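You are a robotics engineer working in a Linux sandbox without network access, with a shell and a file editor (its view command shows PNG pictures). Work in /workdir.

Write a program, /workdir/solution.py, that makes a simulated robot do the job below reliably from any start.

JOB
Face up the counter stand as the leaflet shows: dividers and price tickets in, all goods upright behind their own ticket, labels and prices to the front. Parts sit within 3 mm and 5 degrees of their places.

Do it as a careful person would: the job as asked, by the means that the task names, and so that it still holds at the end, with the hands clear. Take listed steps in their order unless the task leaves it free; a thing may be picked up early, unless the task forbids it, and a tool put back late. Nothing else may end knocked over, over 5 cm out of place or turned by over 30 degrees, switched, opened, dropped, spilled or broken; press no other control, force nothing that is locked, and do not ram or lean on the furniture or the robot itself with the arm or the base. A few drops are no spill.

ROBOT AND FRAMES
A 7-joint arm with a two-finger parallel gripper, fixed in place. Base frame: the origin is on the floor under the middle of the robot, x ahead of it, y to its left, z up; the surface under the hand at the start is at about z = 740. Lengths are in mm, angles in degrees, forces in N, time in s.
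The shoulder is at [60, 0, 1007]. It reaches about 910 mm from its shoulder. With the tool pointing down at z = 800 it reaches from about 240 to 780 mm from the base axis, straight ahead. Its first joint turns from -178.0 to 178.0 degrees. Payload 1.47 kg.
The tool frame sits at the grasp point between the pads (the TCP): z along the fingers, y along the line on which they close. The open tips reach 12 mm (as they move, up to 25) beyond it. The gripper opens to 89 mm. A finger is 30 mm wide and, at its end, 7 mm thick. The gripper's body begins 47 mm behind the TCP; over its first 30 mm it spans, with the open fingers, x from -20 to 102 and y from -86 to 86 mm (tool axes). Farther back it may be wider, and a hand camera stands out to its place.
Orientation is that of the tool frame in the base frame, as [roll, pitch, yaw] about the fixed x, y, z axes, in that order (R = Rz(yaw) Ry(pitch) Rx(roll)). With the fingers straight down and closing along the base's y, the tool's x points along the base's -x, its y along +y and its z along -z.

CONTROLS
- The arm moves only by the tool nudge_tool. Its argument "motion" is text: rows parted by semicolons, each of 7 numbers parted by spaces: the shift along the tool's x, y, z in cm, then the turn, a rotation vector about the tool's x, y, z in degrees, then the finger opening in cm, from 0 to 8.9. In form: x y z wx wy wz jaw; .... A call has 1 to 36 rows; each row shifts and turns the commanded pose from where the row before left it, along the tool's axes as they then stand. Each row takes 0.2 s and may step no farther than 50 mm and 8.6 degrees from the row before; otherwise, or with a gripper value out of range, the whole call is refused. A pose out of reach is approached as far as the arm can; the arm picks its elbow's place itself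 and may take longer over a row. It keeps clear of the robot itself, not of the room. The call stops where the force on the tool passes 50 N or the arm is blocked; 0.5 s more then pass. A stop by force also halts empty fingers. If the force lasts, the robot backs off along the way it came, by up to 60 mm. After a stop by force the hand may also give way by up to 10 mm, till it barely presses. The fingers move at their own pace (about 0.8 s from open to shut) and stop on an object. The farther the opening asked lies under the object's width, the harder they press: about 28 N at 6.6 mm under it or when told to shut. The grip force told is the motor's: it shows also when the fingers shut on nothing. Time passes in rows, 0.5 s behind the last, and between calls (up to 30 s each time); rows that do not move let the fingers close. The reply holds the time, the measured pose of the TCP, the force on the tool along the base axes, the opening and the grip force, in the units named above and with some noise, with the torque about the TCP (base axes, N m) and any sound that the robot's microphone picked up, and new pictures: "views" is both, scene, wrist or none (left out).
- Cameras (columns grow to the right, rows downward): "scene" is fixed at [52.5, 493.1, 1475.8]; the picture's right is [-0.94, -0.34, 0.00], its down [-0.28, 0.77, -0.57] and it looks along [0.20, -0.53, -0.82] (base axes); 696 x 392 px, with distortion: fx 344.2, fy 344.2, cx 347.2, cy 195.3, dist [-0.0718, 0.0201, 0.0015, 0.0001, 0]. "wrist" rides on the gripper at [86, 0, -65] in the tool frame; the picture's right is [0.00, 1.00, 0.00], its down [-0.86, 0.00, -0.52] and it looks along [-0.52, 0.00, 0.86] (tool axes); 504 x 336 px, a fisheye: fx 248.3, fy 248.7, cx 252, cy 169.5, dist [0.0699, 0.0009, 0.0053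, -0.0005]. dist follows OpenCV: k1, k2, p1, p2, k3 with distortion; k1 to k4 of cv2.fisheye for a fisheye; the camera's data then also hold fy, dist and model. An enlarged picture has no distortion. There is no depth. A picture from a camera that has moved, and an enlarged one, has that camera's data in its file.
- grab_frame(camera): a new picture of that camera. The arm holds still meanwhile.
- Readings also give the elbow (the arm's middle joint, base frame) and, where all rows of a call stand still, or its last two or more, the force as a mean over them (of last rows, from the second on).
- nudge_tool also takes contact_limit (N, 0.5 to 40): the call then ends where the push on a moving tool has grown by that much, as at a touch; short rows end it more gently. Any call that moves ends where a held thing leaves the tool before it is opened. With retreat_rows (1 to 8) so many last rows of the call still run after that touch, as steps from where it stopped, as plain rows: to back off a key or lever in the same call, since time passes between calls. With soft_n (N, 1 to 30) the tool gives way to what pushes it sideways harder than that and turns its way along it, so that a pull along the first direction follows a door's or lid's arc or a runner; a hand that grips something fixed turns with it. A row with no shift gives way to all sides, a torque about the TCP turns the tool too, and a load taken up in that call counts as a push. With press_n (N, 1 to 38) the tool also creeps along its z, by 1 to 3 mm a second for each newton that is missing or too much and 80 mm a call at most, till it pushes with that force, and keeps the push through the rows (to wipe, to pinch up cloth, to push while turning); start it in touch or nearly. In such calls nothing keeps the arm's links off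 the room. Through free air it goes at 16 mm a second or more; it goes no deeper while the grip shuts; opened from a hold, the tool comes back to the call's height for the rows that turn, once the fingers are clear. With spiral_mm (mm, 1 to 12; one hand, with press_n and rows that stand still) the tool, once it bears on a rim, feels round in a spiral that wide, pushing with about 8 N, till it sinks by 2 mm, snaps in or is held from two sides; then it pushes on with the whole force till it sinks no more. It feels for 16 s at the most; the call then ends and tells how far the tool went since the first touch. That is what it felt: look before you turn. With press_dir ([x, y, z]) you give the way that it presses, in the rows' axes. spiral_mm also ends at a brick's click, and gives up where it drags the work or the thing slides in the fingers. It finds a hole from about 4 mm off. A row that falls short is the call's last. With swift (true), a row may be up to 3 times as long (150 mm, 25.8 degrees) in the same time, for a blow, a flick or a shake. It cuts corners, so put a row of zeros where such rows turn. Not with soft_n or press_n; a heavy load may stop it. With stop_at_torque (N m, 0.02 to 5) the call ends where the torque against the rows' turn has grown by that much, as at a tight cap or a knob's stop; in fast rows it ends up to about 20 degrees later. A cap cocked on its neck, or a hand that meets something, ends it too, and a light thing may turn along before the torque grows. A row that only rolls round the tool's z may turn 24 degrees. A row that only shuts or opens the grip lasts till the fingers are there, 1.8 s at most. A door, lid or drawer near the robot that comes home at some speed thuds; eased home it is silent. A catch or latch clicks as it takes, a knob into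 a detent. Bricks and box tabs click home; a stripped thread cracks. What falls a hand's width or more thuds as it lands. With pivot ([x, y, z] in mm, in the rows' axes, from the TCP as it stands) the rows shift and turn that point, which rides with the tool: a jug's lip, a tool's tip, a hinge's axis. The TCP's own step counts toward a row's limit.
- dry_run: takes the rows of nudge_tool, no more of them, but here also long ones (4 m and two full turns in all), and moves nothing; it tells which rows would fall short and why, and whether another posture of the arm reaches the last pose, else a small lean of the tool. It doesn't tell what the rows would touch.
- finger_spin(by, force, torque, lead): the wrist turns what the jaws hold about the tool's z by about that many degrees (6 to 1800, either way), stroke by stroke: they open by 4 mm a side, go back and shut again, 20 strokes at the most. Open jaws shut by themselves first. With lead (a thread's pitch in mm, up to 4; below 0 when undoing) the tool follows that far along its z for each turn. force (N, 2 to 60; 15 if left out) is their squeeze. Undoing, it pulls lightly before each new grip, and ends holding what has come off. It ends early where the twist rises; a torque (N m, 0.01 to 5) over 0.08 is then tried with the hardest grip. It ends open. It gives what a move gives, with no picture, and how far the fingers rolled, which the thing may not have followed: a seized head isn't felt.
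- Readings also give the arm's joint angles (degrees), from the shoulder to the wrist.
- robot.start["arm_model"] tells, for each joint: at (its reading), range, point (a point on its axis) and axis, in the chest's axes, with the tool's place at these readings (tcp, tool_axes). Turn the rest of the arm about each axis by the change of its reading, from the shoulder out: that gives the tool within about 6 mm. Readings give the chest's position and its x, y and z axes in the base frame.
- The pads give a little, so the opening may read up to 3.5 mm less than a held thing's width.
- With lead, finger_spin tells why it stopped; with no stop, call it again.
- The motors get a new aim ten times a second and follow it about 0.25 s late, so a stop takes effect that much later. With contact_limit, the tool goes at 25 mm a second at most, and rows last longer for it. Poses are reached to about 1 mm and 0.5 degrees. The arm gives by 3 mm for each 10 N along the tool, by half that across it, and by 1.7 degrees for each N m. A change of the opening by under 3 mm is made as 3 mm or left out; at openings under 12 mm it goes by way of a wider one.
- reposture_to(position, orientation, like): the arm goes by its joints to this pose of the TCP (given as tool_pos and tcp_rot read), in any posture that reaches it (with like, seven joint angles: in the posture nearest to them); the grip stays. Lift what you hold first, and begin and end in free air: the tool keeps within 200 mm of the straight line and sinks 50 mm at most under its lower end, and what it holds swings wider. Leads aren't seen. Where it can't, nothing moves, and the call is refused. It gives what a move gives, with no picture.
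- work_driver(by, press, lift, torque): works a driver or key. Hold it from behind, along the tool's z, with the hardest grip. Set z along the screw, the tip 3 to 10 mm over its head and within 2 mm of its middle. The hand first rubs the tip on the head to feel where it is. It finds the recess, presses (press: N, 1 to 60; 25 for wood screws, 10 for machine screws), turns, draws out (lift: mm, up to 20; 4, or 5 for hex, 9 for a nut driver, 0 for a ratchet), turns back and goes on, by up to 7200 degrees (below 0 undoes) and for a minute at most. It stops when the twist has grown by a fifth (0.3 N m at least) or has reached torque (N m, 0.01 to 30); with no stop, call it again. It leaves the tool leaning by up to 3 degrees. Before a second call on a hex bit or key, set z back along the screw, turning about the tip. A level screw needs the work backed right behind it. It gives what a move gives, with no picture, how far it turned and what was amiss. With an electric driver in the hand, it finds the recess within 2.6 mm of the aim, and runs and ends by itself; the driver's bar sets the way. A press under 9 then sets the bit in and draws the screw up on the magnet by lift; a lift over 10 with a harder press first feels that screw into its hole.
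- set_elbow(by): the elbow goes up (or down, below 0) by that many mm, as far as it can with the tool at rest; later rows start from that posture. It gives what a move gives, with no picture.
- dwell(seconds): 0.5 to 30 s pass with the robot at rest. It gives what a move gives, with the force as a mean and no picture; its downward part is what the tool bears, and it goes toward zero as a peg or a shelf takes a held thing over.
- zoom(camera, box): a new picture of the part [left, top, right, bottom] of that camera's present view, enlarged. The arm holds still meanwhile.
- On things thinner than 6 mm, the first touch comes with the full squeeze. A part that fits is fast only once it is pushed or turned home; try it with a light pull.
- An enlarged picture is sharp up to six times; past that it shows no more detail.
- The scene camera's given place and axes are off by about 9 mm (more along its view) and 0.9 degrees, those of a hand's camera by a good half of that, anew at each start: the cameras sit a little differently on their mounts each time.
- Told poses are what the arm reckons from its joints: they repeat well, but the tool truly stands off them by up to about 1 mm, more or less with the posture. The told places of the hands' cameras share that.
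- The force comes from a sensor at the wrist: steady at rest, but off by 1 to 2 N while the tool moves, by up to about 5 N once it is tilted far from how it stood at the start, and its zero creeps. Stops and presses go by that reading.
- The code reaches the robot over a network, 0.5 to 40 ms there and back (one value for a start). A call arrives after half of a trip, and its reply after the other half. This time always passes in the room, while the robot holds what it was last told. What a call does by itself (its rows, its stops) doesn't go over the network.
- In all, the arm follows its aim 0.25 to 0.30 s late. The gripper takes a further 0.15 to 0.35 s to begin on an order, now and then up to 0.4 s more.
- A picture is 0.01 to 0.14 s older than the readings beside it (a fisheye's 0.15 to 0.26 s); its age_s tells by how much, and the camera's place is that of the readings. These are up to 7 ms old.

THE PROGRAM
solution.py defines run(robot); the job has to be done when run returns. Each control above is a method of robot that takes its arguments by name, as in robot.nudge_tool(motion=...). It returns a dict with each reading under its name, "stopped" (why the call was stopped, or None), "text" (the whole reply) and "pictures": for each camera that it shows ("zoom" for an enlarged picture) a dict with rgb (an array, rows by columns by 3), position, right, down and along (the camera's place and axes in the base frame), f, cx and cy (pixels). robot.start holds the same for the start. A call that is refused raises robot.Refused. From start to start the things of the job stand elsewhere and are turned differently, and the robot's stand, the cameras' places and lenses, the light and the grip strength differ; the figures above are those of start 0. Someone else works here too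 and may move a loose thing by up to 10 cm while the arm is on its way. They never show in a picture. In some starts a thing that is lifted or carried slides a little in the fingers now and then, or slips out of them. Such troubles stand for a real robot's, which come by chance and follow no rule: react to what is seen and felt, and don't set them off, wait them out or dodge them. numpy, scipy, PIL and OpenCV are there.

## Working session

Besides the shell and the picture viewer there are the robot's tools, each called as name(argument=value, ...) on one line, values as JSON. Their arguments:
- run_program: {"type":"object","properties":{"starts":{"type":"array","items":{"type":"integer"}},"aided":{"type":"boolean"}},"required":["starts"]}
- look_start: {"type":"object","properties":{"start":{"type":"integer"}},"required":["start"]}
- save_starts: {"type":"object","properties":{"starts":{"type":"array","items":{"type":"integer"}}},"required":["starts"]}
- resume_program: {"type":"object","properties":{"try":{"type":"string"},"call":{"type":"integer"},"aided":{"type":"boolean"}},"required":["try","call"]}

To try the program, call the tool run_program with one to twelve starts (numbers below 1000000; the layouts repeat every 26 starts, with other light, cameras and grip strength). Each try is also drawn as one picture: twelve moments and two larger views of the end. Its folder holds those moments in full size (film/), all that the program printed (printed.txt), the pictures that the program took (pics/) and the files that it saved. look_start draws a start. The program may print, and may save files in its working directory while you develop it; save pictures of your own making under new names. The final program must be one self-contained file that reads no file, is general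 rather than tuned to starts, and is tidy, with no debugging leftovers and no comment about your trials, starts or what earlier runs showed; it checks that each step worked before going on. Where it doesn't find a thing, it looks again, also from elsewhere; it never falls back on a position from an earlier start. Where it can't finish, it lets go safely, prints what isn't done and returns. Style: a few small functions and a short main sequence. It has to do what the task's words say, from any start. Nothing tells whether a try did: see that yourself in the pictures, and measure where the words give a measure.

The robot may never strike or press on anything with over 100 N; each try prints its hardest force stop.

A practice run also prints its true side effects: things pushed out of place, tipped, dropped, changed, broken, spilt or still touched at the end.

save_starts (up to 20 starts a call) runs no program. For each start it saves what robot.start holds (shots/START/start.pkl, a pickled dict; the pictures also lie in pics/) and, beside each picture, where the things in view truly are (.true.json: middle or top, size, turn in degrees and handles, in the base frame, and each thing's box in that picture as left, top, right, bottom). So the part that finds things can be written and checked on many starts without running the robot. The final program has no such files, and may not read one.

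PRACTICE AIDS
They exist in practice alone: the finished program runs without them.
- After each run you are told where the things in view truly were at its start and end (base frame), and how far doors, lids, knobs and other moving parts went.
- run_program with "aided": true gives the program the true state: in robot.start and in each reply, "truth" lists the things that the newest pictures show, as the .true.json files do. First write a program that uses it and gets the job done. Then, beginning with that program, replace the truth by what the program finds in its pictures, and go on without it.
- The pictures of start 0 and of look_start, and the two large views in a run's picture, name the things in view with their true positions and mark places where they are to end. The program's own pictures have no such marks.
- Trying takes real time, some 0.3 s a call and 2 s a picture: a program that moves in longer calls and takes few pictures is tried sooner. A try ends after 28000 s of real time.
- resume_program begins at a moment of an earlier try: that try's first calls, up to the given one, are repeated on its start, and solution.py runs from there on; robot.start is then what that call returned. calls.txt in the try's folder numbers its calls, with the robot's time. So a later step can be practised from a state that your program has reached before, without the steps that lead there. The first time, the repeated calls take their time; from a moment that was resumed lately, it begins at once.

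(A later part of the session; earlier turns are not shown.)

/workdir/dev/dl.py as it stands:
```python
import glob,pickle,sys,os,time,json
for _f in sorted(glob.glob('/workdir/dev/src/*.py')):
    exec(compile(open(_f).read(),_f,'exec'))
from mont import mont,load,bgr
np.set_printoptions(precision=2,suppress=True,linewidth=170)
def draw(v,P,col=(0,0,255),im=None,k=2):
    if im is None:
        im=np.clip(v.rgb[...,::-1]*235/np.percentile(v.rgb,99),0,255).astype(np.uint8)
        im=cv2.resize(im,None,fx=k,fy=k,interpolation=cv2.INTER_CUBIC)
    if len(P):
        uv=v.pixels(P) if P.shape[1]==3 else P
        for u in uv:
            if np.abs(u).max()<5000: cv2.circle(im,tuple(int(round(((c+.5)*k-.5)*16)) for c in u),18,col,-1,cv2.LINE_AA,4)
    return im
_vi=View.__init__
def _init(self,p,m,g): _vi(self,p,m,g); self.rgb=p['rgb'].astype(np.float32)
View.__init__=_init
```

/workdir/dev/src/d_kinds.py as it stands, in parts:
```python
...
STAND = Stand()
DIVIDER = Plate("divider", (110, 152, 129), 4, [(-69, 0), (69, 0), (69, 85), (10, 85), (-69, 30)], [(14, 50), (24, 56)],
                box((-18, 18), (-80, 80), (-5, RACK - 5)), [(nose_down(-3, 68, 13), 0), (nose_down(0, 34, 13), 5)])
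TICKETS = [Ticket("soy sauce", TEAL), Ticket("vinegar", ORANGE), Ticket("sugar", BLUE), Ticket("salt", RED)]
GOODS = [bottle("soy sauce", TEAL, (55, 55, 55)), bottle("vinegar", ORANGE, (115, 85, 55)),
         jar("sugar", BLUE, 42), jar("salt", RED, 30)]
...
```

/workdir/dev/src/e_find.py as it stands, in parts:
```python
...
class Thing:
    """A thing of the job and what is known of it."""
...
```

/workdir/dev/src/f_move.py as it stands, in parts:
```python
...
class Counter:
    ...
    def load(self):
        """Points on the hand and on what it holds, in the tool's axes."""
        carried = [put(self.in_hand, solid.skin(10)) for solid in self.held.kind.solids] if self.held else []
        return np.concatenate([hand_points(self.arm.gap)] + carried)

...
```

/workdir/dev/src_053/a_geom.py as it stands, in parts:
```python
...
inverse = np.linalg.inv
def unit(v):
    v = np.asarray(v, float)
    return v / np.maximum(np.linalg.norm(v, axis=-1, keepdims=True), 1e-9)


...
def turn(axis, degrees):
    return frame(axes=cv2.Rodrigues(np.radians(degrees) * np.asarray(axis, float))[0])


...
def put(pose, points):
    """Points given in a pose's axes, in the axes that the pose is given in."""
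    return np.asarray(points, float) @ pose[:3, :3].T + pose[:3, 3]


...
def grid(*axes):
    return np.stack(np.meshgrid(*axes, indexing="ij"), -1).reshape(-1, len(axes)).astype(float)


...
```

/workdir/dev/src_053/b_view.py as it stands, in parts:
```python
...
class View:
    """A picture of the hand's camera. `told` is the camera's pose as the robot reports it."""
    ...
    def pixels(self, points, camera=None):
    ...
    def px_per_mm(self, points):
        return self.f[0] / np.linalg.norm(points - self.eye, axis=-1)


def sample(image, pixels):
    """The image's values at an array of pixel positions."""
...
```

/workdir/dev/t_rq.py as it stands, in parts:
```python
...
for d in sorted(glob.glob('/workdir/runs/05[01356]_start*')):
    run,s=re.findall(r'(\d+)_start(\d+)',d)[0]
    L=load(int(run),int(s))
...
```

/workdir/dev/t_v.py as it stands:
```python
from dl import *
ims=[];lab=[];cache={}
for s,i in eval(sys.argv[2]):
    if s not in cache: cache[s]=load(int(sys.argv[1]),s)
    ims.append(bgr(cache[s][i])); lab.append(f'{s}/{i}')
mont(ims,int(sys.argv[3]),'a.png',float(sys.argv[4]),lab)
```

run_program(starts=[263,260], aided=true)

```text
start 263: the program ran to its end; ended at 1159 s after 752 calls; force stops 0; side effects: none; picture: runs/057_start263/film.png
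truly, at the start (base frame, mm): counter stand middle [317.0, 503.0, 802.0], turned -40.0 degrees; lane divider middle [94.0, 413.0, 787.0], turned 42.0 degrees; lane divider middle [121.0, 437.0, 787.0], turned 42.0 degrees; lane divider middle [148.0, 461.0, 787.0], turned 42.0 degrees; soy sauce price ticket middle [272.0, 314.0, 764.0], turned -48.0 degrees; small soy sauce bottle middle [-21.0, 615.0, 767.0], turned 45.0 degrees; small soy sauce bottle middle [491.0, 244.0, 819.0], turned 125.0 degrees; vinegar price ticket middle [178.0, 329.0, 764.0], turned -48.0 degrees; small vinegar bottle middle [46.0, 689.0, 819.0], turned -120.0 degrees; small vinegar bottle middle [417.0, 177.0, 767.0], turned -135.0 degrees; sugar price ticket middle [227.0, 274.0, 764.0], turned -48.0 degrees; small sugar jar middle [105.0, 630.0, 795.0], turned 15.0 degrees; small sugar jar middle [432.0, 303.0, 795.0], turned 175.0 degrees; salt price ticket middle [222.0, 369.0, 764.0], turned -48.0 degrees; small salt jar middle [-13.0, 749.0, 795.0], turned 85.0 degrees; small salt jar middle [551.0, 185.0, 795.0], turned -100.0 degrees
truly, at the end (base frame, mm): counter stand middle [317.0, 503.0, 802.0], turned -40.0 degrees; lane divider middle [373.0, 463.0, 794.0], turned -40.0 degrees; lane divider middle [321.0, 507.0, 794.0], turned -40.0 degrees; lane divider middle [269.0, 551.0, 794.0], turned -40.0 degrees; soy sauce price ticket middle [192.0, 513.0, 765.0], turned -40.0 degrees; small soy sauce bottle middle [-21.0, 615.0, 767.0], turned 45.0 degrees; small soy sauce bottle middle [491.0, 244.0, 819.0], turned 125.0 degrees; vinegar price ticket middle [244.0, 469.0, 765.0], turned -40.0 degrees; small vinegar bottle middle [46.0, 689.0, 819.0], turned -120.0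 degrees; small vinegar bottle middle [417.0, 177.0, 767.0], turned -135.0 degrees; sugar price ticket middle [295.0, 425.0, 765.0], turned -40.0 degrees; small sugar jar middle [105.0, 630.0, 795.0], turned 15.0 degrees; small sugar jar middle [432.0, 303.0, 795.0], turned 175.0 degrees; salt price ticket middle [347.0, 381.0, 765.0], turned -40.0 degrees; small salt jar middle [-13.0, 749.0, 795.0], turned 85.0 degrees; small salt jar middle [551.0, 185.0, 795.0], turned -100.0 degrees
soy sauce ticket: dropped soy sauce ticket
vinegar ticket: dropped vinegar ticket
vinegar ticket: the vinegar ticket is not where it was
vinegar ticket: the vinegar ticket is not where it was
sugar ticket: dropped sugar ticket
sugar ticket: the sugar ticket is not where it was
salt ticket: a move was stopped: stopped in row 7: the held thing left the tool; the commanded pose is now the measured one
salt ticket: the salt ticket slipped out
undone []

start 260: the program ran to its end; ended at 1428 s after 899 calls; force stops 0; side effects: none; picture: runs/057_start260/film.png
truly, at the start (base frame, mm): counter stand middle [510.0, 126.0, 802.0], turned -88.0 degrees; lane divider middle [291.0, 218.0, 787.0], turned 4.0 degrees; lane divider middle [327.0, 221.0, 787.0], turned 4.0 degrees; lane divider middle [363.0, 224.0, 787.0], turned 4.0 degrees; soy sauce price ticket middle [372.0, 32.0, 764.0], turned -86.0 degrees; small soy sauce bottle middle [370.0, 450.0, 767.0], turned 0.0 degrees; small soy sauce bottle middle [470.0, -175.0, 819.0], turned 80.0 degrees; vinegar price ticket middle [306.0, 101.0, 764.0], turned -86.0 degrees; small vinegar bottle middle [470.0, 455.0, 819.0], turned -165.0 degrees; small vinegar bottle middle [370.0, -170.0, 767.0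], turned -180.0 degrees; sugar price ticket middle [312.0, 27.0, 764.0], turned -86.0 degrees; small sugar jar middle [470.0, 371.0, 795.0], turned -30.0 degrees; small sugar jar middle [470.0, -91.0, 795.0], turned 130.0 degrees; salt price ticket middle [366.0, 106.0, 764.0], turned -86.0 degrees; small salt jar middle [470.0, 539.0, 795.0], turned 40.0 degrees; small salt jar middle [496.0, -262.0, 795.0], turned -86.0 degrees
truly, at the end (base frame, mm): counter stand middle [510.0, 126.0, 802.0], turned -88.0 degrees; lane divider middle [518.0, 59.0, 794.0], turned -88.0 degrees; lane divider middle [516.0, 126.0, 794.0], turned -88.0 degrees; lane divider middle [514.0, 195.0, 794.0], turned -88.0 degrees; soy sauce price ticket middle [434.0, 225.0, 765.0], turned 92.0 degrees; small soy sauce bottle middle [370.0, 450.0, 767.0], turned 0.0 degrees; small soy sauce bottle middle [470.0, -175.0, 819.0], turned 80.0 degrees; vinegar price ticket middle [336.0, 105.0, 760.0], turned -90.0 degrees; small vinegar bottle middle [470.0, 455.0, 819.0], turned -165.0 degrees; small vinegar bottle middle [370.0, -170.0, 767.0], turned -180.0 degrees; sugar price ticket middle [438.0, 89.0, 765.0], turned -88.0 degrees; small sugar jar middle [470.0, 371.0, 795.0], turned -30.0 degrees; small sugar jar middle [470.0, -91.0, 795.0], turned 130.0 degrees; salt price ticket middle [439.0, 22.0, 765.0], turned -88.0 degrees; small salt jar middle [470.0, 539.0, 795.0], turned 40.0 degrees; small salt jar middle [496.0, -262.0, 795.0], turned -86.0 degrees
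soy sauce ticket: dropped soy sauce ticket
soy sauce ticket: the soy sauce ticket is not where it was
soy sauce ticket: the soy sauce ticket slipped out
soy sauce ticket: the soy sauce ticket is not where it was
vinegar ticket: dropped vinegar ticket
vinegar ticket: the vinegar ticket is not where it was
vinegar ticket: the fingers met something at the vinegar ticket
vinegar ticket: the vinegar ticket is not seen under the hand
vinegar ticket: the vinegar ticket is not seen under the hand
vinegar ticket: the vinegar ticket is not seen under the hand
vinegar ticket: the vinegar ticket is not seen under the hand
vinegar ticket: the vinegar ticket slipped out
vinegar ticket: the vinegar ticket is not where it was
vinegar ticket: the vinegar ticket is not seen under the hand
vinegar ticket: the vinegar ticket is not where it was
vinegar ticket: the fingers met something at the vinegar ticket
vinegar ticket: the fingers met something at the vinegar ticket
vinegar ticket: the fingers met something at the vinegar ticket
salt ticket: the salt ticket met something on its way in
salt ticket: the salt ticket met something on its way in
undone ['vinegar ticket']
```

```bash
cd /workdir; sed -n '/DROP/,$p' runs/057_start263/log.txt | grep -v ' stand \| held ' | cut -c1-190 | sed 's/ 0\.[0-9][0-9] 0\.[0-9][0-9] 0\.[0-9][0-9]/ ../g' | head -120
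```

```text
   308 #192  p42   !! DROP soy sauce ticket
   308 #192  p42   !! leave dropped soy sauce ticket 
   323 #200  p43     lower 0.0 off [-0.6 -0.7 -0.4] [ 0.  -0.2  0.4] F [0.6 0.2 0.5] 
   327 #203  p44     lower 0.0 off [ 0.2  0.1 -0.2] [ 0.  -0.1 -0.1] F [1.  0.2 1.2] 
   342 #214  p46     measure soy sauce ticket True 0.96  err [-0.  -0.4  0.3] yaw -0.1 tilt 0.2/0
   342 #214  p46     measure soy sauce ticket True 0.95 faced err [-0.3 -0.4  0.1] yaw -0.1 tilt 0.3/0
   342 #214  p46   SITS soy sauce ticket True [-0.9  0.1 -0.3  0.1  0.3  0. ]
   349 #220  p47     measure vinegar ticket True 0.81  err [ 0.5 -0.5 -0. ] yaw 179.9 tilt 0.0/0
   355 #225  p48     measure vinegar ticket True 1.00 0.91  err [ 0.3 -0.7  0.1] yaw -179.5 tilt 0.0/0
   355 #225  p48     measure vinegar ticket True 0.85 0.87 faced err [ 0.2 -0.7  0.2] yaw 0.2 tilt 0.0/0
   355 #225  p48   PLAN vinegar ticket direct lean 0 side 90 tipz 21
   368 #233  p49     measure vinegar ticket True 0.96 0.79 faced err [ 0.5 -0.7  0.3] yaw -0.0 tilt 0.0/0
   372 #235  p49     lower 0.0 off [-0.3  0.2  0.1] [-0.2 -0.3 -0.1] F [0.6 0.2 0.5] 
   392 #248  p51   !! DROP vinegar ticket
   392 #248  p51   !! leave dropped vinegar ticket 
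   427 #268  p55     measure vinegar ticket True ..  err [ 0.2  0.4 -0.3] yaw -0.4 tilt 92.4/90
   433 #272  p56     measure vinegar ticket True .. ..  err [ 0.1 -0.9  0.3] yaw 0.3 tilt 92.4/90
   433 #272  p56   SEARCHED vinegar ticket [(array([151., 395., 762.]), np.False_)]
   439 #276  p57     measure vinegar ticket True ..  err [-0.  -0.1  0.4] yaw -0.7 tilt 92.4/90
   445 #280  p58     measure vinegar ticket True .. ..  err [-0.1 -0.6  0.8] yaw 178.2 tilt 89.2/90
   445 #280  p58   PLAN vinegar ticket stage lean 38 side 180 tipz 22
   454 #287  p59     measure vinegar ticket True .. ..  err [-0.9 -1.  -0.3] yaw 177.9 tilt 89.2/90
   458 #289  p59     lower 0.0 off [ 0.  -0.2 -0.2] [-0.2  0.3 -0.2] F [2.6 0.  0.4] 
   478 #301  p62     lower 0.0 off [ 0.2  0.2 -0.2] [-0.3 -0.1  0.1] F [2.1 0.4 1.2] 
   482 #304  p63     lower 0.0 off [-0.2  0.3 -0.1] [-0.2 -0.1  0.2] F [2.  0.2 1.5] 
   494 #312  p64     measure vinegar ticket True ..  err [ 1.4  0.3 -0.1] yaw 179.8 tilt 0.0/180
   500 #316  p65     measure vinegar ticket True .. .. .. 0.52  err [ 1.  -0.1  0.3] yaw -180.0 tilt 0.0/180
   500 #316  p65     measure vinegar ticket True .. .. faced err [ 1.  -0.1  0.4] yaw 180.0 tilt 180.0/180
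   500 #316  p65   !! plan the vinegar ticket is not where it was 
   538 #338  p69     measure vinegar ticket True ..  err [-2.7 -0.7 -2.9] yaw 0.2 tilt 1.7/180
   547 #345  p70     measure vinegar ticket True .. .. .. 0.55  err [0.7 0.4 0.2] yaw -0.3 tilt 0.9/180
   547 #345  p70     measure vinegar ticket True .. .. faced err [0.7 0.4 0.2] yaw 179.7 tilt 179.1/180
   547 #345  p70   SEARCHED vinegar ticket [(array([122., 438., 780.]), np.False_)]
   564 #355  p71     measure vinegar ticket True ..  err [1.  0.1 0.3] yaw 179.8 tilt 179.1/180
   574 #363  p72     measure vinegar ticket True .. ..  err [1.  0.1 0.2] yaw 179.8 tilt 179.1/180
   574 #363  p72     measure vinegar ticket True .. .. faced err [0.9 0.1 0.4] yaw 179.2 tilt 179.5/180
   574 #363  p72   PLAN vinegar ticket TURN lean 142 side -180 tipz 16
   584 #371  p73     measure vinegar ticket True .. .. faced err [1.1 0.  0.3] yaw -179.7 tilt 179.5/180
   589 #373  p73     lower 0.0 off [0.3 0.2 0.3] [ 0.1 -0.1 -0.1] F [2.  0.3 1.7] 
   610 #388  p76     lower 0.0 off [ 0.1 -0.6  0.3] [ 0.1 -0.4  0.2] F [ 0.9  0.9 -0.9] 
   614 #391  p77     lower 0.0 off [ 1.9  0.1 -1.2] [-0.   0.1 -0.2] F [0.6 0.3 2. ] 
   630 #403  p78     measure vinegar ticket True ..  err [-0.7  0.  -0.2] yaw 72.0 tilt 90.0/90
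   640 #411  p79     measure vinegar ticket True .. ..  err [-0.  -0.4  0.9] yaw 0.2 tilt 88.7/90
   640 #411  p79   PLAN vinegar ticket stage lean 38 side 180 tipz 22
   657 #422  p80     measure vinegar ticket True .. ..  err [ 0.6 -0.3  0.6] yaw 0.6 tilt 88.7/90
   662 #424  p80     lower 0.0 off [-0.2 -0.6 -0. ] [ 0.1  0.1 -0.1] F [1.  1.6 1.7] 
   684 #438  p83     lower 0.0 off [-0.1 -0.1 -0.2] [-0.4  0.2 -0.2] F [2.  0.3 1.2] 
   688 #441  p84     lower 0.0 off [ 0.2  0.  -0.8] [ 0.2 -0.3  0.1] F [2.2 0.4 1.2] 
   704 #452  p85     measure vinegar ticket True ..  err [-0.1 -0.3 -0.1] yaw 0.1 tilt 0.0/0
   713 #459  p86     measure vinegar ticket True .. .. .. 0.49  err [-0.1  0.  -0.1] yaw 0.4 tilt 0.0/0
   713 #459  p86     measure vinegar ticket True .. .. .. 0.46 faced err [-0.1 -0.   0.2] yaw 0.4 tilt 0.7/0
   713 #459  p86   PLAN vinegar ticket direct lean 0 side -90 tipz 21
   726 #467  p87     measure vinegar ticket True .. .. .. 0.48 faced err [-0.2  0.1  0.2] yaw 0.1 tilt 0.7/0
   730 #469  p87     lower 0.0 off [ 0.3 -0.1  0.5] [ 0.2 -0.   0.1] F [1.2 0.6 0.4] 
   753 #482  p90     lower 0.0 off [-0.7 -0.2 -0.2] [0.1 0.1 0.3] F [1.  0.8 0.7] 
   757 #485  p91     lower 0.0 off [-0.2  0.4 -0.9] [0.2 0.2 0.1] F [1.  0.8 0.7] 
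   768 #495  p93     measure vinegar ticket True 1.00 1.00 1.00  err [ 0.  -0.5 -0. ] yaw -0.3 tilt 0.1/0
   768 #495  p93     measure vinegar ticket True .. faced err [-0.1 -0.5  0. ] yaw -0.3 tilt 0.4/0
   768 #495  p93   SITS vinegar ticket True [-0.4 -0.2 -0.4 -0.1  0.5 -0.2]
   776 #501  p94     measure sugar ticket True 0.78  err [ 0.5 -0.2 -0.1] yaw 179.9 tilt 0.0/0
   783 #506  p95     measure sugar ticket True 1.00 0.79  err [-0.  -0.5  0.2] yaw -179.9 tilt 0.0/0
   783 #506  p95     measure sugar ticket True 0.97 0.82 faced err [ 0.  -0.5  0.4] yaw 0.0 tilt 0.0/0
   783 #506  p95   PLAN sugar ticket direct lean 0 side 90 tipz 21
   795 #514  p96     measure sugar ticket True 0.74 0.67 faced err [-0.  -0.6  0.3] yaw -0.1 tilt 0.0/0
   799 #516  p96     lower 0.0 off [ 0.6 -0.5 -0.1] [0.2 0.1 0.3] F [1.3 0.6 0.6] 
   821 #530  p98   !! DROP sugar ticket
   821 #530  p98   !! leave dropped sugar ticket 
   858 #552  p102    measure sugar ticket True 1.00 1.00 1.00  err [ 0.7  0.3 -0.2] yaw 155.2 tilt 90.0/90
   864 #556  p103    measure sugar ticket True .. ..  err [ 0.6 -0.3  1.6] yaw 117.5 tilt 90.0/90
   864 #556  p103    measure sugar ticket True .. .. faced err [ 0.7 -0.1  1.7] yaw -90.0 tilt 90.0/90
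   864 #556  p103  SEARCHED sugar ticket [(array([285., 396., 743.]), np.False_)]
   871 #560  p104    measure sugar ticket True 1.00 1.00 1.00  err [0.1 0.2 1.3] yaw -89.7 tilt 90.0/90
   876 #564  p105    measure sugar ticket True 1.00 1.00 1.00 ..  err [0.4 0.  1. ] yaw -89.9 tilt 90.0/90
   876 #564  p105    measure sugar ticket True .. .. faced err [0.4 0.1 1. ] yaw -89.8 tilt 90.0/90
   876 #564  p105  PLAN sugar ticket TURN lean 90 side -63 tipz 19
   885 #570  p106    measure sugar ticket True 0.98 1.00 1.00 .. faced err [ 0.2 -0.1  1.1] yaw -89.7 tilt 90.0/90
   891 #572  p106    lower 0.0 off [-0.4 -0.4 -0.2] [-0.2  0.2 -0.4] F [1.7 1.1 0.6] 
   913 #586  p109    lower 0.0 off [ 0.   0.4 -0.2] [-0.1 -0.   0.3] F [1.6 1.2 0.8] 
   916 #589  p110    lower 0.0 off [ 0.3 -1.1 -1.6] [-0.  -0.  -0.4] F [1.3 1.  3.5] 
   927 #597  p111    measure sugar ticket True ..  err [-0.3 -0.6 -0.5] yaw -176.8 tilt 90.0/90
   934 #602  p112    measure sugar ticket True .. ..  err [-0.8 -0.   0.8] yaw 134.7 tilt 90.0/90
   934 #602  p112    measure sugar ticket True 1.00 .. 0.76 0.76 faced err [-0.8 -0.1  0.8] yaw 90.5 tilt 90.0/90
   934 #602  p112  PLAN sugar ticket stage lean 38 side 0 tipz 22
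   948 #611  p113    measure sugar ticket True 1.00 1.00 1.00 .. faced err [-1.1 -0.2  0.8] yaw 90.7 tilt 90.0/90
   952 #613  p113    lower 0.0 off [ 0.5  0.  -0. ] [-0.   0.  -0.2] F [1.6 1.8 1.7] 
   972 #625  p116    lower 0.0 off [-0.5  0.6  0. ] [0.  0.1 0.1] F [2.7 0.8 1.4] 
   976 #628  p117    lower 0.0 off [ 0.1 -0.8 -0.5] [-0.3 -0.1 -0.2] F [2.5 0.3 4.3] 
   985 #635  p118    measure sugar ticket True ..  err [ 0.7  0.2 -0.1] yaw 0.7 tilt 0.0/0
   990 #639  p119    measure sugar ticket True .. .. .. 0.39  err [ 1.   0.3 -0.2] yaw 0.1 tilt 0.0/0
   990 #639  p119    measure sugar ticket True .. .. .. 0.48 faced err [ 0.9  0.2 -0.1] yaw 0.2 tilt 0.0/0
   990 #639  p119  PLAN sugar ticket direct lean 0 side -90 tipz 21
  1005 #647  p120    measure sugar ticket True .. .. .. 0.53 faced err [0.8 0.5 0.1] yaw 0.1 tilt 0.3/0
  1010 #649  p120    lower 0.0 off [ 0.4 -0.  -0.6] [-0.1 -0.2  0.2] F [1.4 0.6 0.7] 
  1033 #662  p123    lower 0.0 off [-0.5 -0.1 -0.3] [-0.  -0.3  0.1] F [1.5 0.5 0.5] 
  1037 #665  p124    lower 0.0 off [0.2 0.2 0.1] [ 0.3 -0.1  0. ] F [1.9 1.4 0.6] 
  1047 #673  p126    measure sugar ticket True 1.00 1.00 1.00  err [-0.3 -0.5 -0.3] yaw -0.3 tilt 0.3/0
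  1047 #673  p126    measure sugar ticket True 1.00 1.00 1.00 faced err [-0.2 -0.6 -0.2] yaw -0.4 tilt 0.4/0
  1047 #673  p126  SITS sugar ticket True [ 0.1 -0.7 -0.6  0.3  0.  -0.2]
  1055 #679  p127    measure salt ticket True 0.78  err [-0.3 -0.2 -0.1] yaw 179.9 tilt 0.0/0
  1062 #685  p128    measure salt ticket True 1.00 0.87  err [-0.3 -0.3 -0.1] yaw -179.9 tilt 0.0/0
  1062 #685  p128    measure salt ticket True 0.92 0.89 faced err [-0.3 -0.3 -0.1] yaw 0.1 tilt 0.0/0
  1062 #685  p128  PLAN salt ticket direct lean 0 side -90 tipz 21
  1069 #691  p129    measure salt ticket True 0.91 0.79 faced err [-0.4 -0.4 -0.2] yaw -0.1 tilt 0.0/0
  1073 #693  p129    lower 0.0 off [ 0.4  0.  -0.3] [ 0.1 -0.2  0.2] F [1.4 0.9 0.5] 
  1087 #705  p132    measure salt ticket True ..  err [-0.1 -0.8 -0.2] yaw -0.0 tilt 0.0/0
  1094 #711  p133    measure salt ticket True 0.96 1.00 1.00 .. .. 0.59  err [ 1.6 -0.4 -1.6] yaw -0.3 tilt 0.2/0
  1094 #711  p133    measure salt ticket True 0.96 1.00 1.00 .. .. 0.65 faced err [ 1.6 -0.5 -1.7] yaw -0.3 tilt 0.2/0
  1094 #711  p133  PLAN salt ticket direct lean 0 side -90 tipz 21
  1104 #718  p134    measure salt ticket True .. .. .. 0.63 faced err [ 0.3 -0.1  0.4] yaw -0.6 tilt 1.5/0
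  1109 #720  p134    lower 0.0 off [0.8 0.2 0.2] [ 0.   0.1 -0.1] F [1.6 1.  0.4] 
  1130 #732  p137    lower 0.0 off [ 0.4 -0.4 -0.1] [ 0.   0.4 -0.1] F [1.7 1.5 0.6] 
  1134 #735  p138    lower 0.0 off [ 0.3 -0.1 -0.1] [-0.1 -0.1  0.4] F [1.8 1.  1.2] 
  1148 #745  p140    measure salt ticket True ..  err [-0.4  0.2  1. ] yaw -0.1 tilt 3.3/0
  1148 #745  p140    measure salt ticket True .. faced err [-0.3  0.2  1.1] yaw -0.0 tilt 3.0/0
  1148 #745  p140  SITS salt ticket True [-0.7 -0.5  0.6 -1.2  2.8  0.1]
```

```bash
cd /workdir; sed -n '/DROP/,$p' runs/057_start260/log.txt | grep -v ' stand \| held ' | cut -c1-190 | sed 's/ [01]\.[0-9][0-9] [01]\.[0-9][0-9] [01]\.[0-9][0-9]/ ../g; s/ off \[.*F / F /; s/  */ /g' | head -125
```

```text
 331 #197 p42 !! DROP soy sauce ticket
 331 #197 p42 !! leave dropped soy sauce ticket 
 365 #218 p46 measure soy sauce ticket True .. err [-0.7 -0.9 0.6] yaw -112.3 tilt 90.0/90
 371 #222 p47 measure soy sauce ticket True .. .. err [-1.3 -0.8 1.1] yaw -85.6 tilt 90.0/90
 371 #222 p47 SEARCHED soy sauce ticket [(array([353., 50., 758.]), np.False_)]
 377 #226 p48 measure soy sauce ticket True .. err [-1. -0.5 0.8] yaw -96.5 tilt 90.0/90
 383 #230 p49 measure soy sauce ticket True .. .. err [-1.6 -0.6 0.4] yaw -0.0 tilt 92.4/90
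 383 #230 p49 PLAN soy sauce ticket TURN lean 90 side -104 tipz 19
 393 #236 p50 measure soy sauce ticket True .. .. err [-1.6 -0.3 0.3] yaw 0.1 tilt 92.4/90
 398 #238 p50 lower 0.0 F [0.1 0.8 0.2] 
 401 #240 p50 !! take the soy sauce ticket slipped out 
 410 #247 p51 measure soy sauce ticket False .. err [ 0.9 -23.1 0.3] yaw -0.9 tilt 92.4/90
 420 #254 p52 measure soy sauce ticket False .. err [ 0.9 -23.1 0.3] yaw -0.9 tilt 92.4/90
 420 #254 p52 !! inspect the soy sauce ticket is not where it was ..
 452 #273 p56 measure soy sauce ticket True .. err [-1. -1.6 -0.7] yaw -49.1 tilt 90.0/90
 458 #277 p57 measure soy sauce ticket True .. .. err [-1.9 -0.9 1.1] yaw 68.1 tilt 90.0/90
 458 #277 p57 SEARCHED soy sauce ticket [(array([366., 32., 758.]), np.False_)]
 463 #281 p58 measure soy sauce ticket True .. err [-0.7 -1.1 -0.5] yaw -179.5 tilt 89.6/90
 469 #285 p59 measure soy sauce ticket True .. .. err [-1.9 -1. 0.9] yaw -179.4 tilt 89.6/90
 469 #285 p59 PLAN soy sauce ticket TURN lean 90 side -104 tipz 19
 479 #291 p60 measure soy sauce ticket True .. .. err [-2.1 -0.1 0.8] yaw -179.4 tilt 89.6/90
 485 #293 p60 lower 0.0 F [-0.1 0.2 -0.1] 
 501 #304 p63 lower 0.0 F [-0.4 -0.1 -0.1] 
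 505 #307 p64 lower 0.0 F [0. 0.3 0. ] 
 515 #314 p65 measure soy sauce ticket True .. err [-0.6 -1.1 -0.1] yaw -179.9 tilt 89.2/90
 522 #319 p66 measure soy sauce ticket True .. .. err [-1.2 -0.6 1. ] yaw -179.9 tilt 89.2/90
 522 #319 p66 PLAN soy sauce ticket stage lean 38 side 180 tipz 22
 536 #328 p67 measure soy sauce ticket True .. .. err [-1.4 -1.2 1.4] yaw 179.9 tilt 89.2/90
 540 #330 p67 lower 0.0 F [0.4 0. 0. ] 
 561 #343 p70 lower 0.0 F [0.1 0. 0.1] 
 565 #346 p71 lower 0.0 F [ 0.3 -0.3 3.1] 
 577 #354 p72 measure soy sauce ticket True .. err [ 1.7 0.8 -0. ] yaw -179.8 tilt 0.0/180
 583 #358 p73 measure soy sauce ticket True .. .. .. 0.46 err [1. 0.7 0.4] yaw -179.9 tilt 0.0/180
 583 #358 p73 measure soy sauce ticket True .. .. .. 0.39 faced err [1.1 0.8 0.6] yaw -179.7 tilt 0.0/180
 583 #358 p73 PLAN soy sauce ticket direct lean 0 side 90 tipz 21
 593 #364 p74 measure soy sauce ticket True .. .. .. 0.49 faced err [0.5 0.8 0. ] yaw -179.6 tilt 0.6/180
 598 #366 p74 lower 0.0 F [0. 0.5 0.3] 
 617 #377 p77 lower 0.0 F [-0.1 0.2 0.1] 
 621 #380 p78 lower 0.0 F [0.1 0.6 0.3] 
 636 #391 p80 measure soy sauce ticket True .. err [-0.2 1.7 0.9] yaw -179.9 tilt 0.4/180
 636 #391 p80 measure soy sauce ticket True .. faced err [0.1 1.7 0.6] yaw -179.9 tilt 0.3/180
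 636 #391 p80 SITS soy sauce ticket True [-0.4 0.1 -0.4 0.1 -0.2 0.1]
 644 #397 p81 measure vinegar ticket True 0.78 err [-0.3 -1.2 -0.1] yaw -179.8 tilt 0.0/0
 650 #402 p82 measure vinegar ticket True 0.75 0.77 err [-0.2 -1.2 -0.2] yaw -179.8 tilt 0.0/0
 650 #402 p82 measure vinegar ticket True 0.82 0.81 faced err [-0.2 -1.2 -0.1] yaw 0.1 tilt 0.0/0
 650 #402 p82 PLAN vinegar ticket direct lean 0 side -90 tipz 21
 657 #407 p83 measure vinegar ticket True 0.74 0.78 faced err [-0.7 -1.2 -0.4] yaw -0.4 tilt 0.0/0
 661 #409 p83 lower 0.0 F [ 0. 0.4 -0.1] 
 682 #422 p85 !! DROP vinegar ticket
 682 #422 p85 !! leave dropped vinegar ticket 
 720 #443 p89 measure vinegar ticket True .. err [ 1.8 -0.7 -1.8] yaw -101.0 tilt 90.0/89
 726 #447 p90 measure vinegar ticket True .. .. err [ 0.3 -2.6 -0.3] yaw -85.4 tilt 90.0/89
 726 #447 p90 SEARCHED vinegar ticket [(array([333., 129., 761.]), np.False_)]
 732 #451 p91 measure vinegar ticket True .. err [ 1.2 -0.2 0.1] yaw -83.4 tilt 90.0/89
 738 #455 p92 measure vinegar ticket False .. err [ 1.2 -0.2 0.1] yaw -83.4 tilt 90.0/89
 746 #460 p93 measure vinegar ticket True .. .. err [-0.2 -0.2 0.1] yaw -98.6 tilt 90.0/89
 746 #460 p93 PLAN vinegar ticket TURN lean 90 side 117 tipz 19
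 755 #466 p94 measure vinegar ticket True .. .. err [ 0. -1.5 -1.4] yaw -98.9 tilt 90.0/89
 760 #468 p94 lower 1.9 F [-0.4 0.3 1.3] stopped in row 7: the force on the tool changed by as much a
 760 #468 p94 !! take the fingers met something at the vinegar ticket 
 770 #477 p95 measure vinegar ticket False .. err [ 0. -1.5 -1.4] yaw -98.9 tilt 90.0/89
 781 #485 p96 measure vinegar ticket True .. err [-0.6 -2.1 -1.6] yaw -100.9 tilt 90.0/89
 795 #494 p97 measure vinegar ticket True .. .. err [-0.3 -2.1 -1.3] yaw -98.7 tilt 90.0/89
 795 #494 p97 PLAN vinegar ticket TURN lean 90 side -104 tipz 19
 813 #505 p98 measure vinegar ticket False .. err [-0.3 -2.1 -1.3] yaw -98.7 tilt 90.0/89
 813 #505 p98 !! take the vinegar ticket is not seen under the hand ..
 821 #510 p99 measure vinegar ticket True .. err [ 0.5 -1.5 -0.9] yaw 1.8 tilt 86.8/89
 826 #514 p100 measure vinegar ticket True .. .. err [-0.4 -2.5 -0.2] yaw -1.0 tilt 86.8/89
 826 #514 p100 PLAN vinegar ticket TURN lean 90 side -104 tipz 19
 834 #519 p101 measure vinegar ticket False .. err [-0.4 -2.5 -0.2] yaw -1.0 tilt 86.8/89
 834 #519 p101 !! take the vinegar ticket is not seen under the hand ..
 840 #524 p102 measure vinegar ticket True .. err [-0.2 -0.3 -0.2] yaw -0.0 tilt 86.8/89
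 845 #528 p103 measure vinegar ticket True .. .. err [-0.3 -1. 0.3] yaw -1.1 tilt 86.8/89
 845 #528 p103 PLAN vinegar ticket TURN lean 90 side -104 tipz 19
 853 #533 p104 measure vinegar ticket False .. err [-0.3 -1. 0.3] yaw -1.1 tilt 86.8/89
 853 #533 p104 !! take the vinegar ticket is not seen under the hand ..
 861 #539 p105 measure vinegar ticket True .. err [ 2. -1.9 -1.3] yaw -0.2 tilt 86.8/89
 868 #544 p106 measure vinegar ticket False .. err [ 2. -1.9 -1.3] yaw -0.2 tilt 86.8/89
 877 #549 p107 measure vinegar ticket True .. .. err [-0.2 -1.2 -0.8] yaw -0.2 tilt 86.8/89
 877 #549 p107 PLAN vinegar ticket TURN lean 90 side -104 tipz 19
 891 #557 p108 measure vinegar ticket False .. err [-0.2 -1.2 -0.8] yaw -0.2 tilt 86.8/89
 891 #557 p108 !! take the vinegar ticket is not seen under the hand ..
 902 #565 p109 measure vinegar ticket True .. err [ 1.3 -0.7 -0.8] yaw -0.5 tilt 86.8/89
 912 #573 p110 measure vinegar ticket True .. .. err [ 1. -2.7 -0.5] yaw -1.3 tilt 86.8/89
 912 #573 p110 PLAN vinegar ticket TURN lean 90 side 117 tipz 19
 927 #582 p111 measure vinegar ticket True .. .. err [ 0.6 -2. -0.3] yaw -1.0 tilt 86.8/89
 932 #584 p111 lower 0.0 F [-0.2 -0.3 2.6] 
 937 #588 p112 !! take the vinegar ticket slipped out 0.14
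 943 #593 p113 measure vinegar ticket False .. err [ 3. -23. 0.7] yaw -0.0 tilt 86.8/89
 949 #597 p114 measure vinegar ticket False .. err [ 3. -23. 0.7] yaw -0.0 tilt 86.8/89
 949 #597 p114 !! inspect the vinegar ticket is not where it was ..
 987 #617 p118 measure vinegar ticket True .. err [ 4.9 -0.6 -3.1] yaw -61.0 tilt 90.0/89
 993 #621 p119 measure vinegar ticket True .. .. err [ 5.7 -1.3 -1.6] yaw -176.1 tilt 97.5/89
 993 #621 p119 SEARCHED vinegar ticket [(array([329., 106., 758.]), np.False_)]
 999 #625 p120 measure vinegar ticket True .. err [ 13.5 6.6 -13.8] yaw 177.8 tilt 93.7/89
 1004 #629 p121 measure vinegar ticket False .. err [ 13.5 6.6 -13.8] yaw 177.8 tilt 93.7/89
 1012 #634 p122 measure vinegar ticket True .. err [ 0.1 -1.9 -1.4] yaw 13.5 tilt 88.1/89
 1018 #638 p123 measure vinegar ticket True .. .. err [-0.3 -0.4 1.3] yaw 38.7 tilt 89.5/89
 1018 #638 p123 PLAN vinegar ticket TURN lean 90 side -104 tipz 19
 1029 #645 p124 measure vinegar ticket False .. err [-0.3 -0.4 1.3] yaw 38.7 tilt 89.5/89
 1029 #645 p124 !! take the vinegar ticket is not seen under the hand ..
 1036 #650 p125 measure vinegar ticket True .. err [ 1.7 -0.6 -4.5] yaw 0.9 tilt 78.1/89
 1042 #654 p126 measure vinegar ticket True .. .. err [-0. -1.3 -3.6] yaw 1.2 tilt 78.1/89
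 1042 #654 p126 !! plan the vinegar ticket is not where it was 
 1092 #682 p130 measure vinegar ticket True .. err [ 0.8 -1.1 -2. ] yaw -0.4 tilt 105.1/89
 1102 #689 p131 measure vinegar ticket True .. .. err [ 1. -1. -2.9] yaw -0.7 tilt 105.1/89
 1102 #689 p131 SEARCHED vinegar ticket [(array([334., 106., 757.]), np.False_)]
 1112 #696 p132 measure vinegar ticket False .. err [ 1. -1. -2.9] yaw -0.7 tilt 105.1/89
 1120 #702 p133 measure vinegar ticket True .. err [-1.2 -2. -0.8] yaw 138.7 tilt 89.6/89
 1132 #709 p134 measure vinegar ticket True .. .. err [-0.5 -2.1 0. ] yaw 139.7 tilt 89.6/89
 1132 #709 p134 PLAN vinegar ticket stage lean 38 side 180 tipz 22
 1148 #718 p135 measure vinegar ticket True .. .. err [-0.5 -2.1 0.1] yaw 139.9 tilt 89.6/89
 1152 #720 p135 lower 2.2 F [0.3 0.1 1. ] stopped in row 6: the force on the tool changed by as much a
 1152 #720 p135 !! take the fingers met something at the vinegar ticket 
 1162 #727 p136 measure vinegar ticket True .. err [-0.4 0.4 1.1] yaw 141.3 tilt 89.6/89
 1168 #732 p137 measure vinegar ticket True .. .. err [-0.4 -1.9 0.8] yaw 139.7 tilt 89.6/89
 1168 #732 p137 PLAN vinegar ticket stage lean 38 side 180 tipz 22
 1175 #738 p138 measure vinegar ticket True .. .. err [-0.7 -2. 0.2] yaw 139.6 tilt 89.6/89
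 1180 #740 p138 lower 2.0 F [0.5 0.3 1.3] stopped in row 5: the force on the tool changed by as much a
 1180 #740 p138 !! take the fingers met something at the vinegar ticket 
 1189 #746 p139 measure vinegar ticket True .. err [-0.1 -1.3 -0.4] yaw 140.4 tilt 89.6/89
 1194 #750 p140 measure vinegar ticket True .. .. err [-0.4 -1.9 -0.4] yaw 139.6 tilt 89.6/89
 1194 #750 p140 PLAN vinegar ticket stage lean 38 side 180 tipz 22
 1202 #756 p141 measure vinegar ticket True .. .. err [-0.8 -1.8 0. ] yaw 139.6 tilt 89.6/89
 1206 #758 p141 lower 2.0 F [ 0.3 -0.4 1.4] stopped in row 6: the force on the tool changed by as much a
```

```bash
cd /workdir/dev; python t_v.py 57 "[(260,i) for i in (72,73,80,90,98,135)]" 3 0.8
```

```text
(no output)
```

View /workdir/dev/a.png

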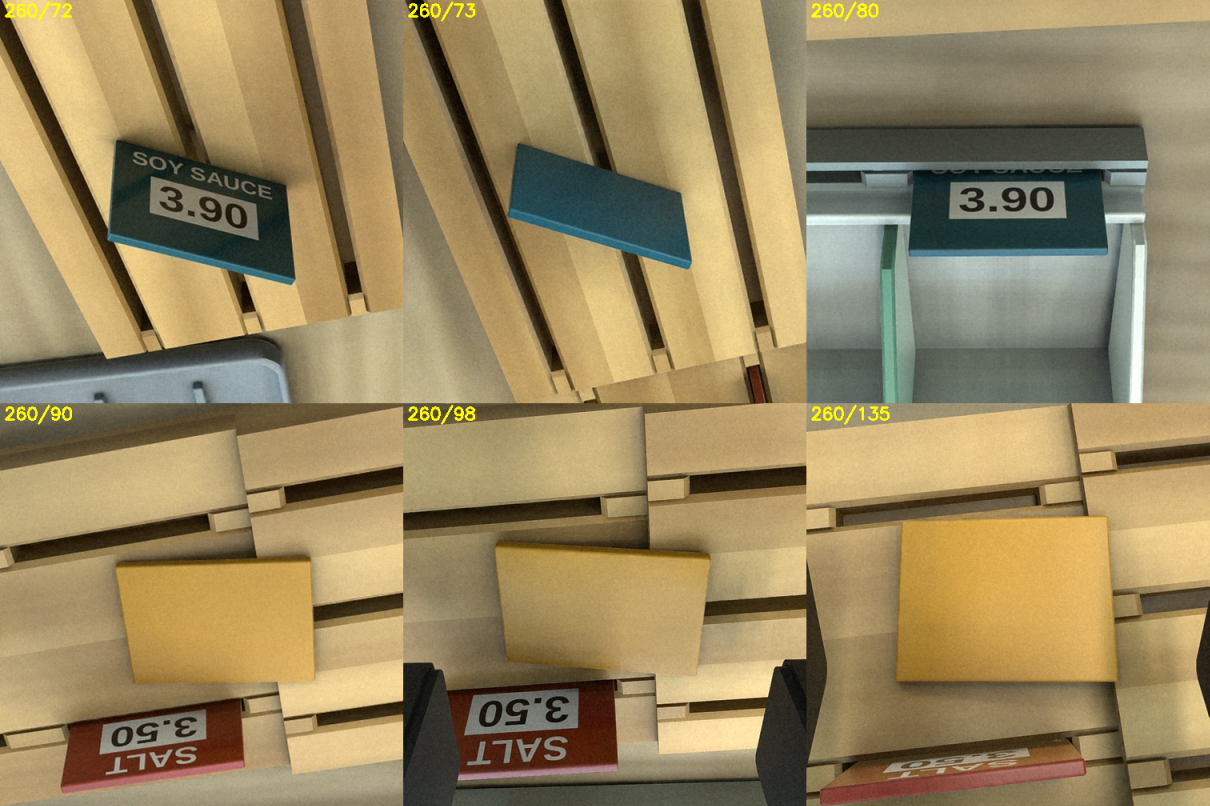

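```bash
cd /workdir/dev; export OMP_NUM_THREADS=1 OPENBLAS_NUM_THREADS=1; cat > t_rq2.py <<'E'
from dl import *
import re
KN={k.name:k for k in [STAND,DIVIDER]+TICKETS+GOODS}
def busy(view,pose,z):
    rows=sample(view.log, view.pixels(put(pose, grid([1.5], np.arange(-12, 12.1,0.5), (z - 1.5, z, z + 1.5))))).reshape(-1,3,3)
    old=rows.reshape(-1,3).std(0).max()
    rows=rows.mean(2)
    return old,(ndimage.gaussian_filter1d(rows,1,axis=0)-ndimage.gaussian_filter1d(rows,5,axis=0)).std()
rows=[]
for d in sorted(glob.glob('/workdir/runs/05[013567]_start*')):
    run,s=re.findall(r'(\d+)_start(\d+)',d)[0]
    L=load(int(run),int(s))
    for i,p in enumerate(L):
        fs=[f for f in p.get('fits',[]) if 'ticket' in f[0] and not f[2]]
        if not fs: continue
        th=Thing(KN[fs[-1][0]],fs[-1][1])
        T=[t for t in p['truth'] or [] if all(w in t['name'] for w in fs[0][0].split())]
        if not T or np.linalg.norm(th.middle-T[0]['centre'])>3.5: continue
        v=View(p,L[0]['mount'],round(p['gap']))
        e=unit(put(inverse(th.pose),v.eye)-th.kind.middle)[0]
        if abs(e)<0.3: continue
        pose=th.pose if e>0 else th.pose@turn(Z,180)
        if pose[2,2]<-0.8: pose=pose@th.kind.flip
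        pr=busy(v,pose,20.5)
        if pr[0]<0.2: continue
        tilt=T[0]['tilt']; a=busy(v,pose,32.5); b=busy(v,pose@th.kind.flip,32.5)
        tag=f'{run}/{s}/{i} {fs[0][0][:4]} t{tilt} e{abs(e):.2f} px{v.px_per_mm(th.middle):.1f}'
        if tilt<30: rows.append(('name',a,pr,tag))
        elif tilt>150: rows.append(('foot',a,pr,tag))
        elif abs(tilt-90)<15: rows+=[('name',max(a,b),pr,tag),('foot',min(a,b),pr,tag)]
pickle.dump(rows,open('rq2.pkl','wb'))
f=lambda r:f'{r[0]} old {r[1][0]/r[2][0]:.2f} new {r[1][1]:.3f}/{r[2][1]:.3f}={r[1][1]/r[2][1]:.2f} {r[3]}'
n=sorted([r for r in rows if r[0]=='name'],key=lambda r:r[1][1]/r[2][1]); o=sorted([r for r in rows if r[0]=='foot'],key=lambda r:-r[1][1]/r[2][1])
print(len(n),len(o)); [print(f(r)) for r in n[:12]+o[:12]]; print('price',np.sort([r[2][1] for r in rows])[:20])
E
timeout 550 python t_rq2.py
```

```text
287 17
name old 0.85 new 0.092/0.313=0.29 051/262/283 vine t12 e0.43 px4.4
name old 0.82 new 0.094/0.319=0.30 051/262/279 vine t12 e0.42 px4.4
name old 0.85 new 0.093/0.313=0.30 051/262/285 vine t12 e0.43 px4.4
name old 0.81 new 0.095/0.317=0.30 051/262/280 vine t12 e0.44 px4.4
name old 0.83 new 0.095/0.306=0.31 051/262/281 vine t12 e0.43 px4.4
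name old 0.85 new 0.096/0.310=0.31 051/262/282 vine t12 e0.43 px4.3
name old 0.84 new 0.179/0.402=0.45 051/260/48 vine t0 e0.46 px4.4
name old 0.91 new 0.185/0.407=0.45 051/267/73 vine t0 e0.64 px4.5
name old 0.82 new 0.166/0.364=0.45 051/267/66 vine t0 e0.47 px4.5
name old 0.83 new 0.180/0.395=0.46 050/18/47 vine t0 e0.50 px4.6
name old 0.94 new 0.186/0.406=0.46 053/267/104 vine t0 e0.66 px4.6
name old 0.84 new 0.171/0.371=0.46 053/267/92 vine t0 e0.47 px4.4
foot old 0.28 new 0.033/0.360=0.09 057/260/72 soy  t180 e0.64 px4.5
foot old 0.19 new 0.015/0.352=0.04 057/263/70 vine t180 e0.47 px4.4
foot old 0.10 new 0.013/0.397=0.03 057/260/80 soy  t180 e0.69 px4.6
foot old 0.14 new 0.011/0.376=0.03 057/263/64 vine t180 e0.62 px4.4
foot old 0.11 new 0.011/0.388=0.03 057/263/71 vine t180 e0.61 px4.4
foot old 0.18 new 0.004/0.254=0.02 057/263/102 suga t90 e1.00 px4.3
foot old 0.06 new 0.005/0.322=0.02 056/263/6 soy  t163 e0.58 px4.3
foot old 0.07 new 0.005/0.298=0.02 056/263/24 soy  t180 e0.41 px4.3
foot old 0.04 new 0.006/0.363=0.02 056/263/5 soy  t163 e0.69 px4.2
foot old 0.05 new 0.004/0.279=0.02 056/263/26 soy  t180 e0.57 px4.1
foot old 0.16 new 0.004/0.287=0.02 057/263/106 suga t90 e0.88 px5.0
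foot old 0.07 new 0.004/0.288=0.01 057/263/105 suga t90 e0.88 px4.1
price [0.01 0.01 0.02 0.04 0.05 0.16 0.19 0.2  0.2  0.22 0.22 0.22 0.22 0.23 0.23 0.23 0.23 0.24 0.24 0.24]
```

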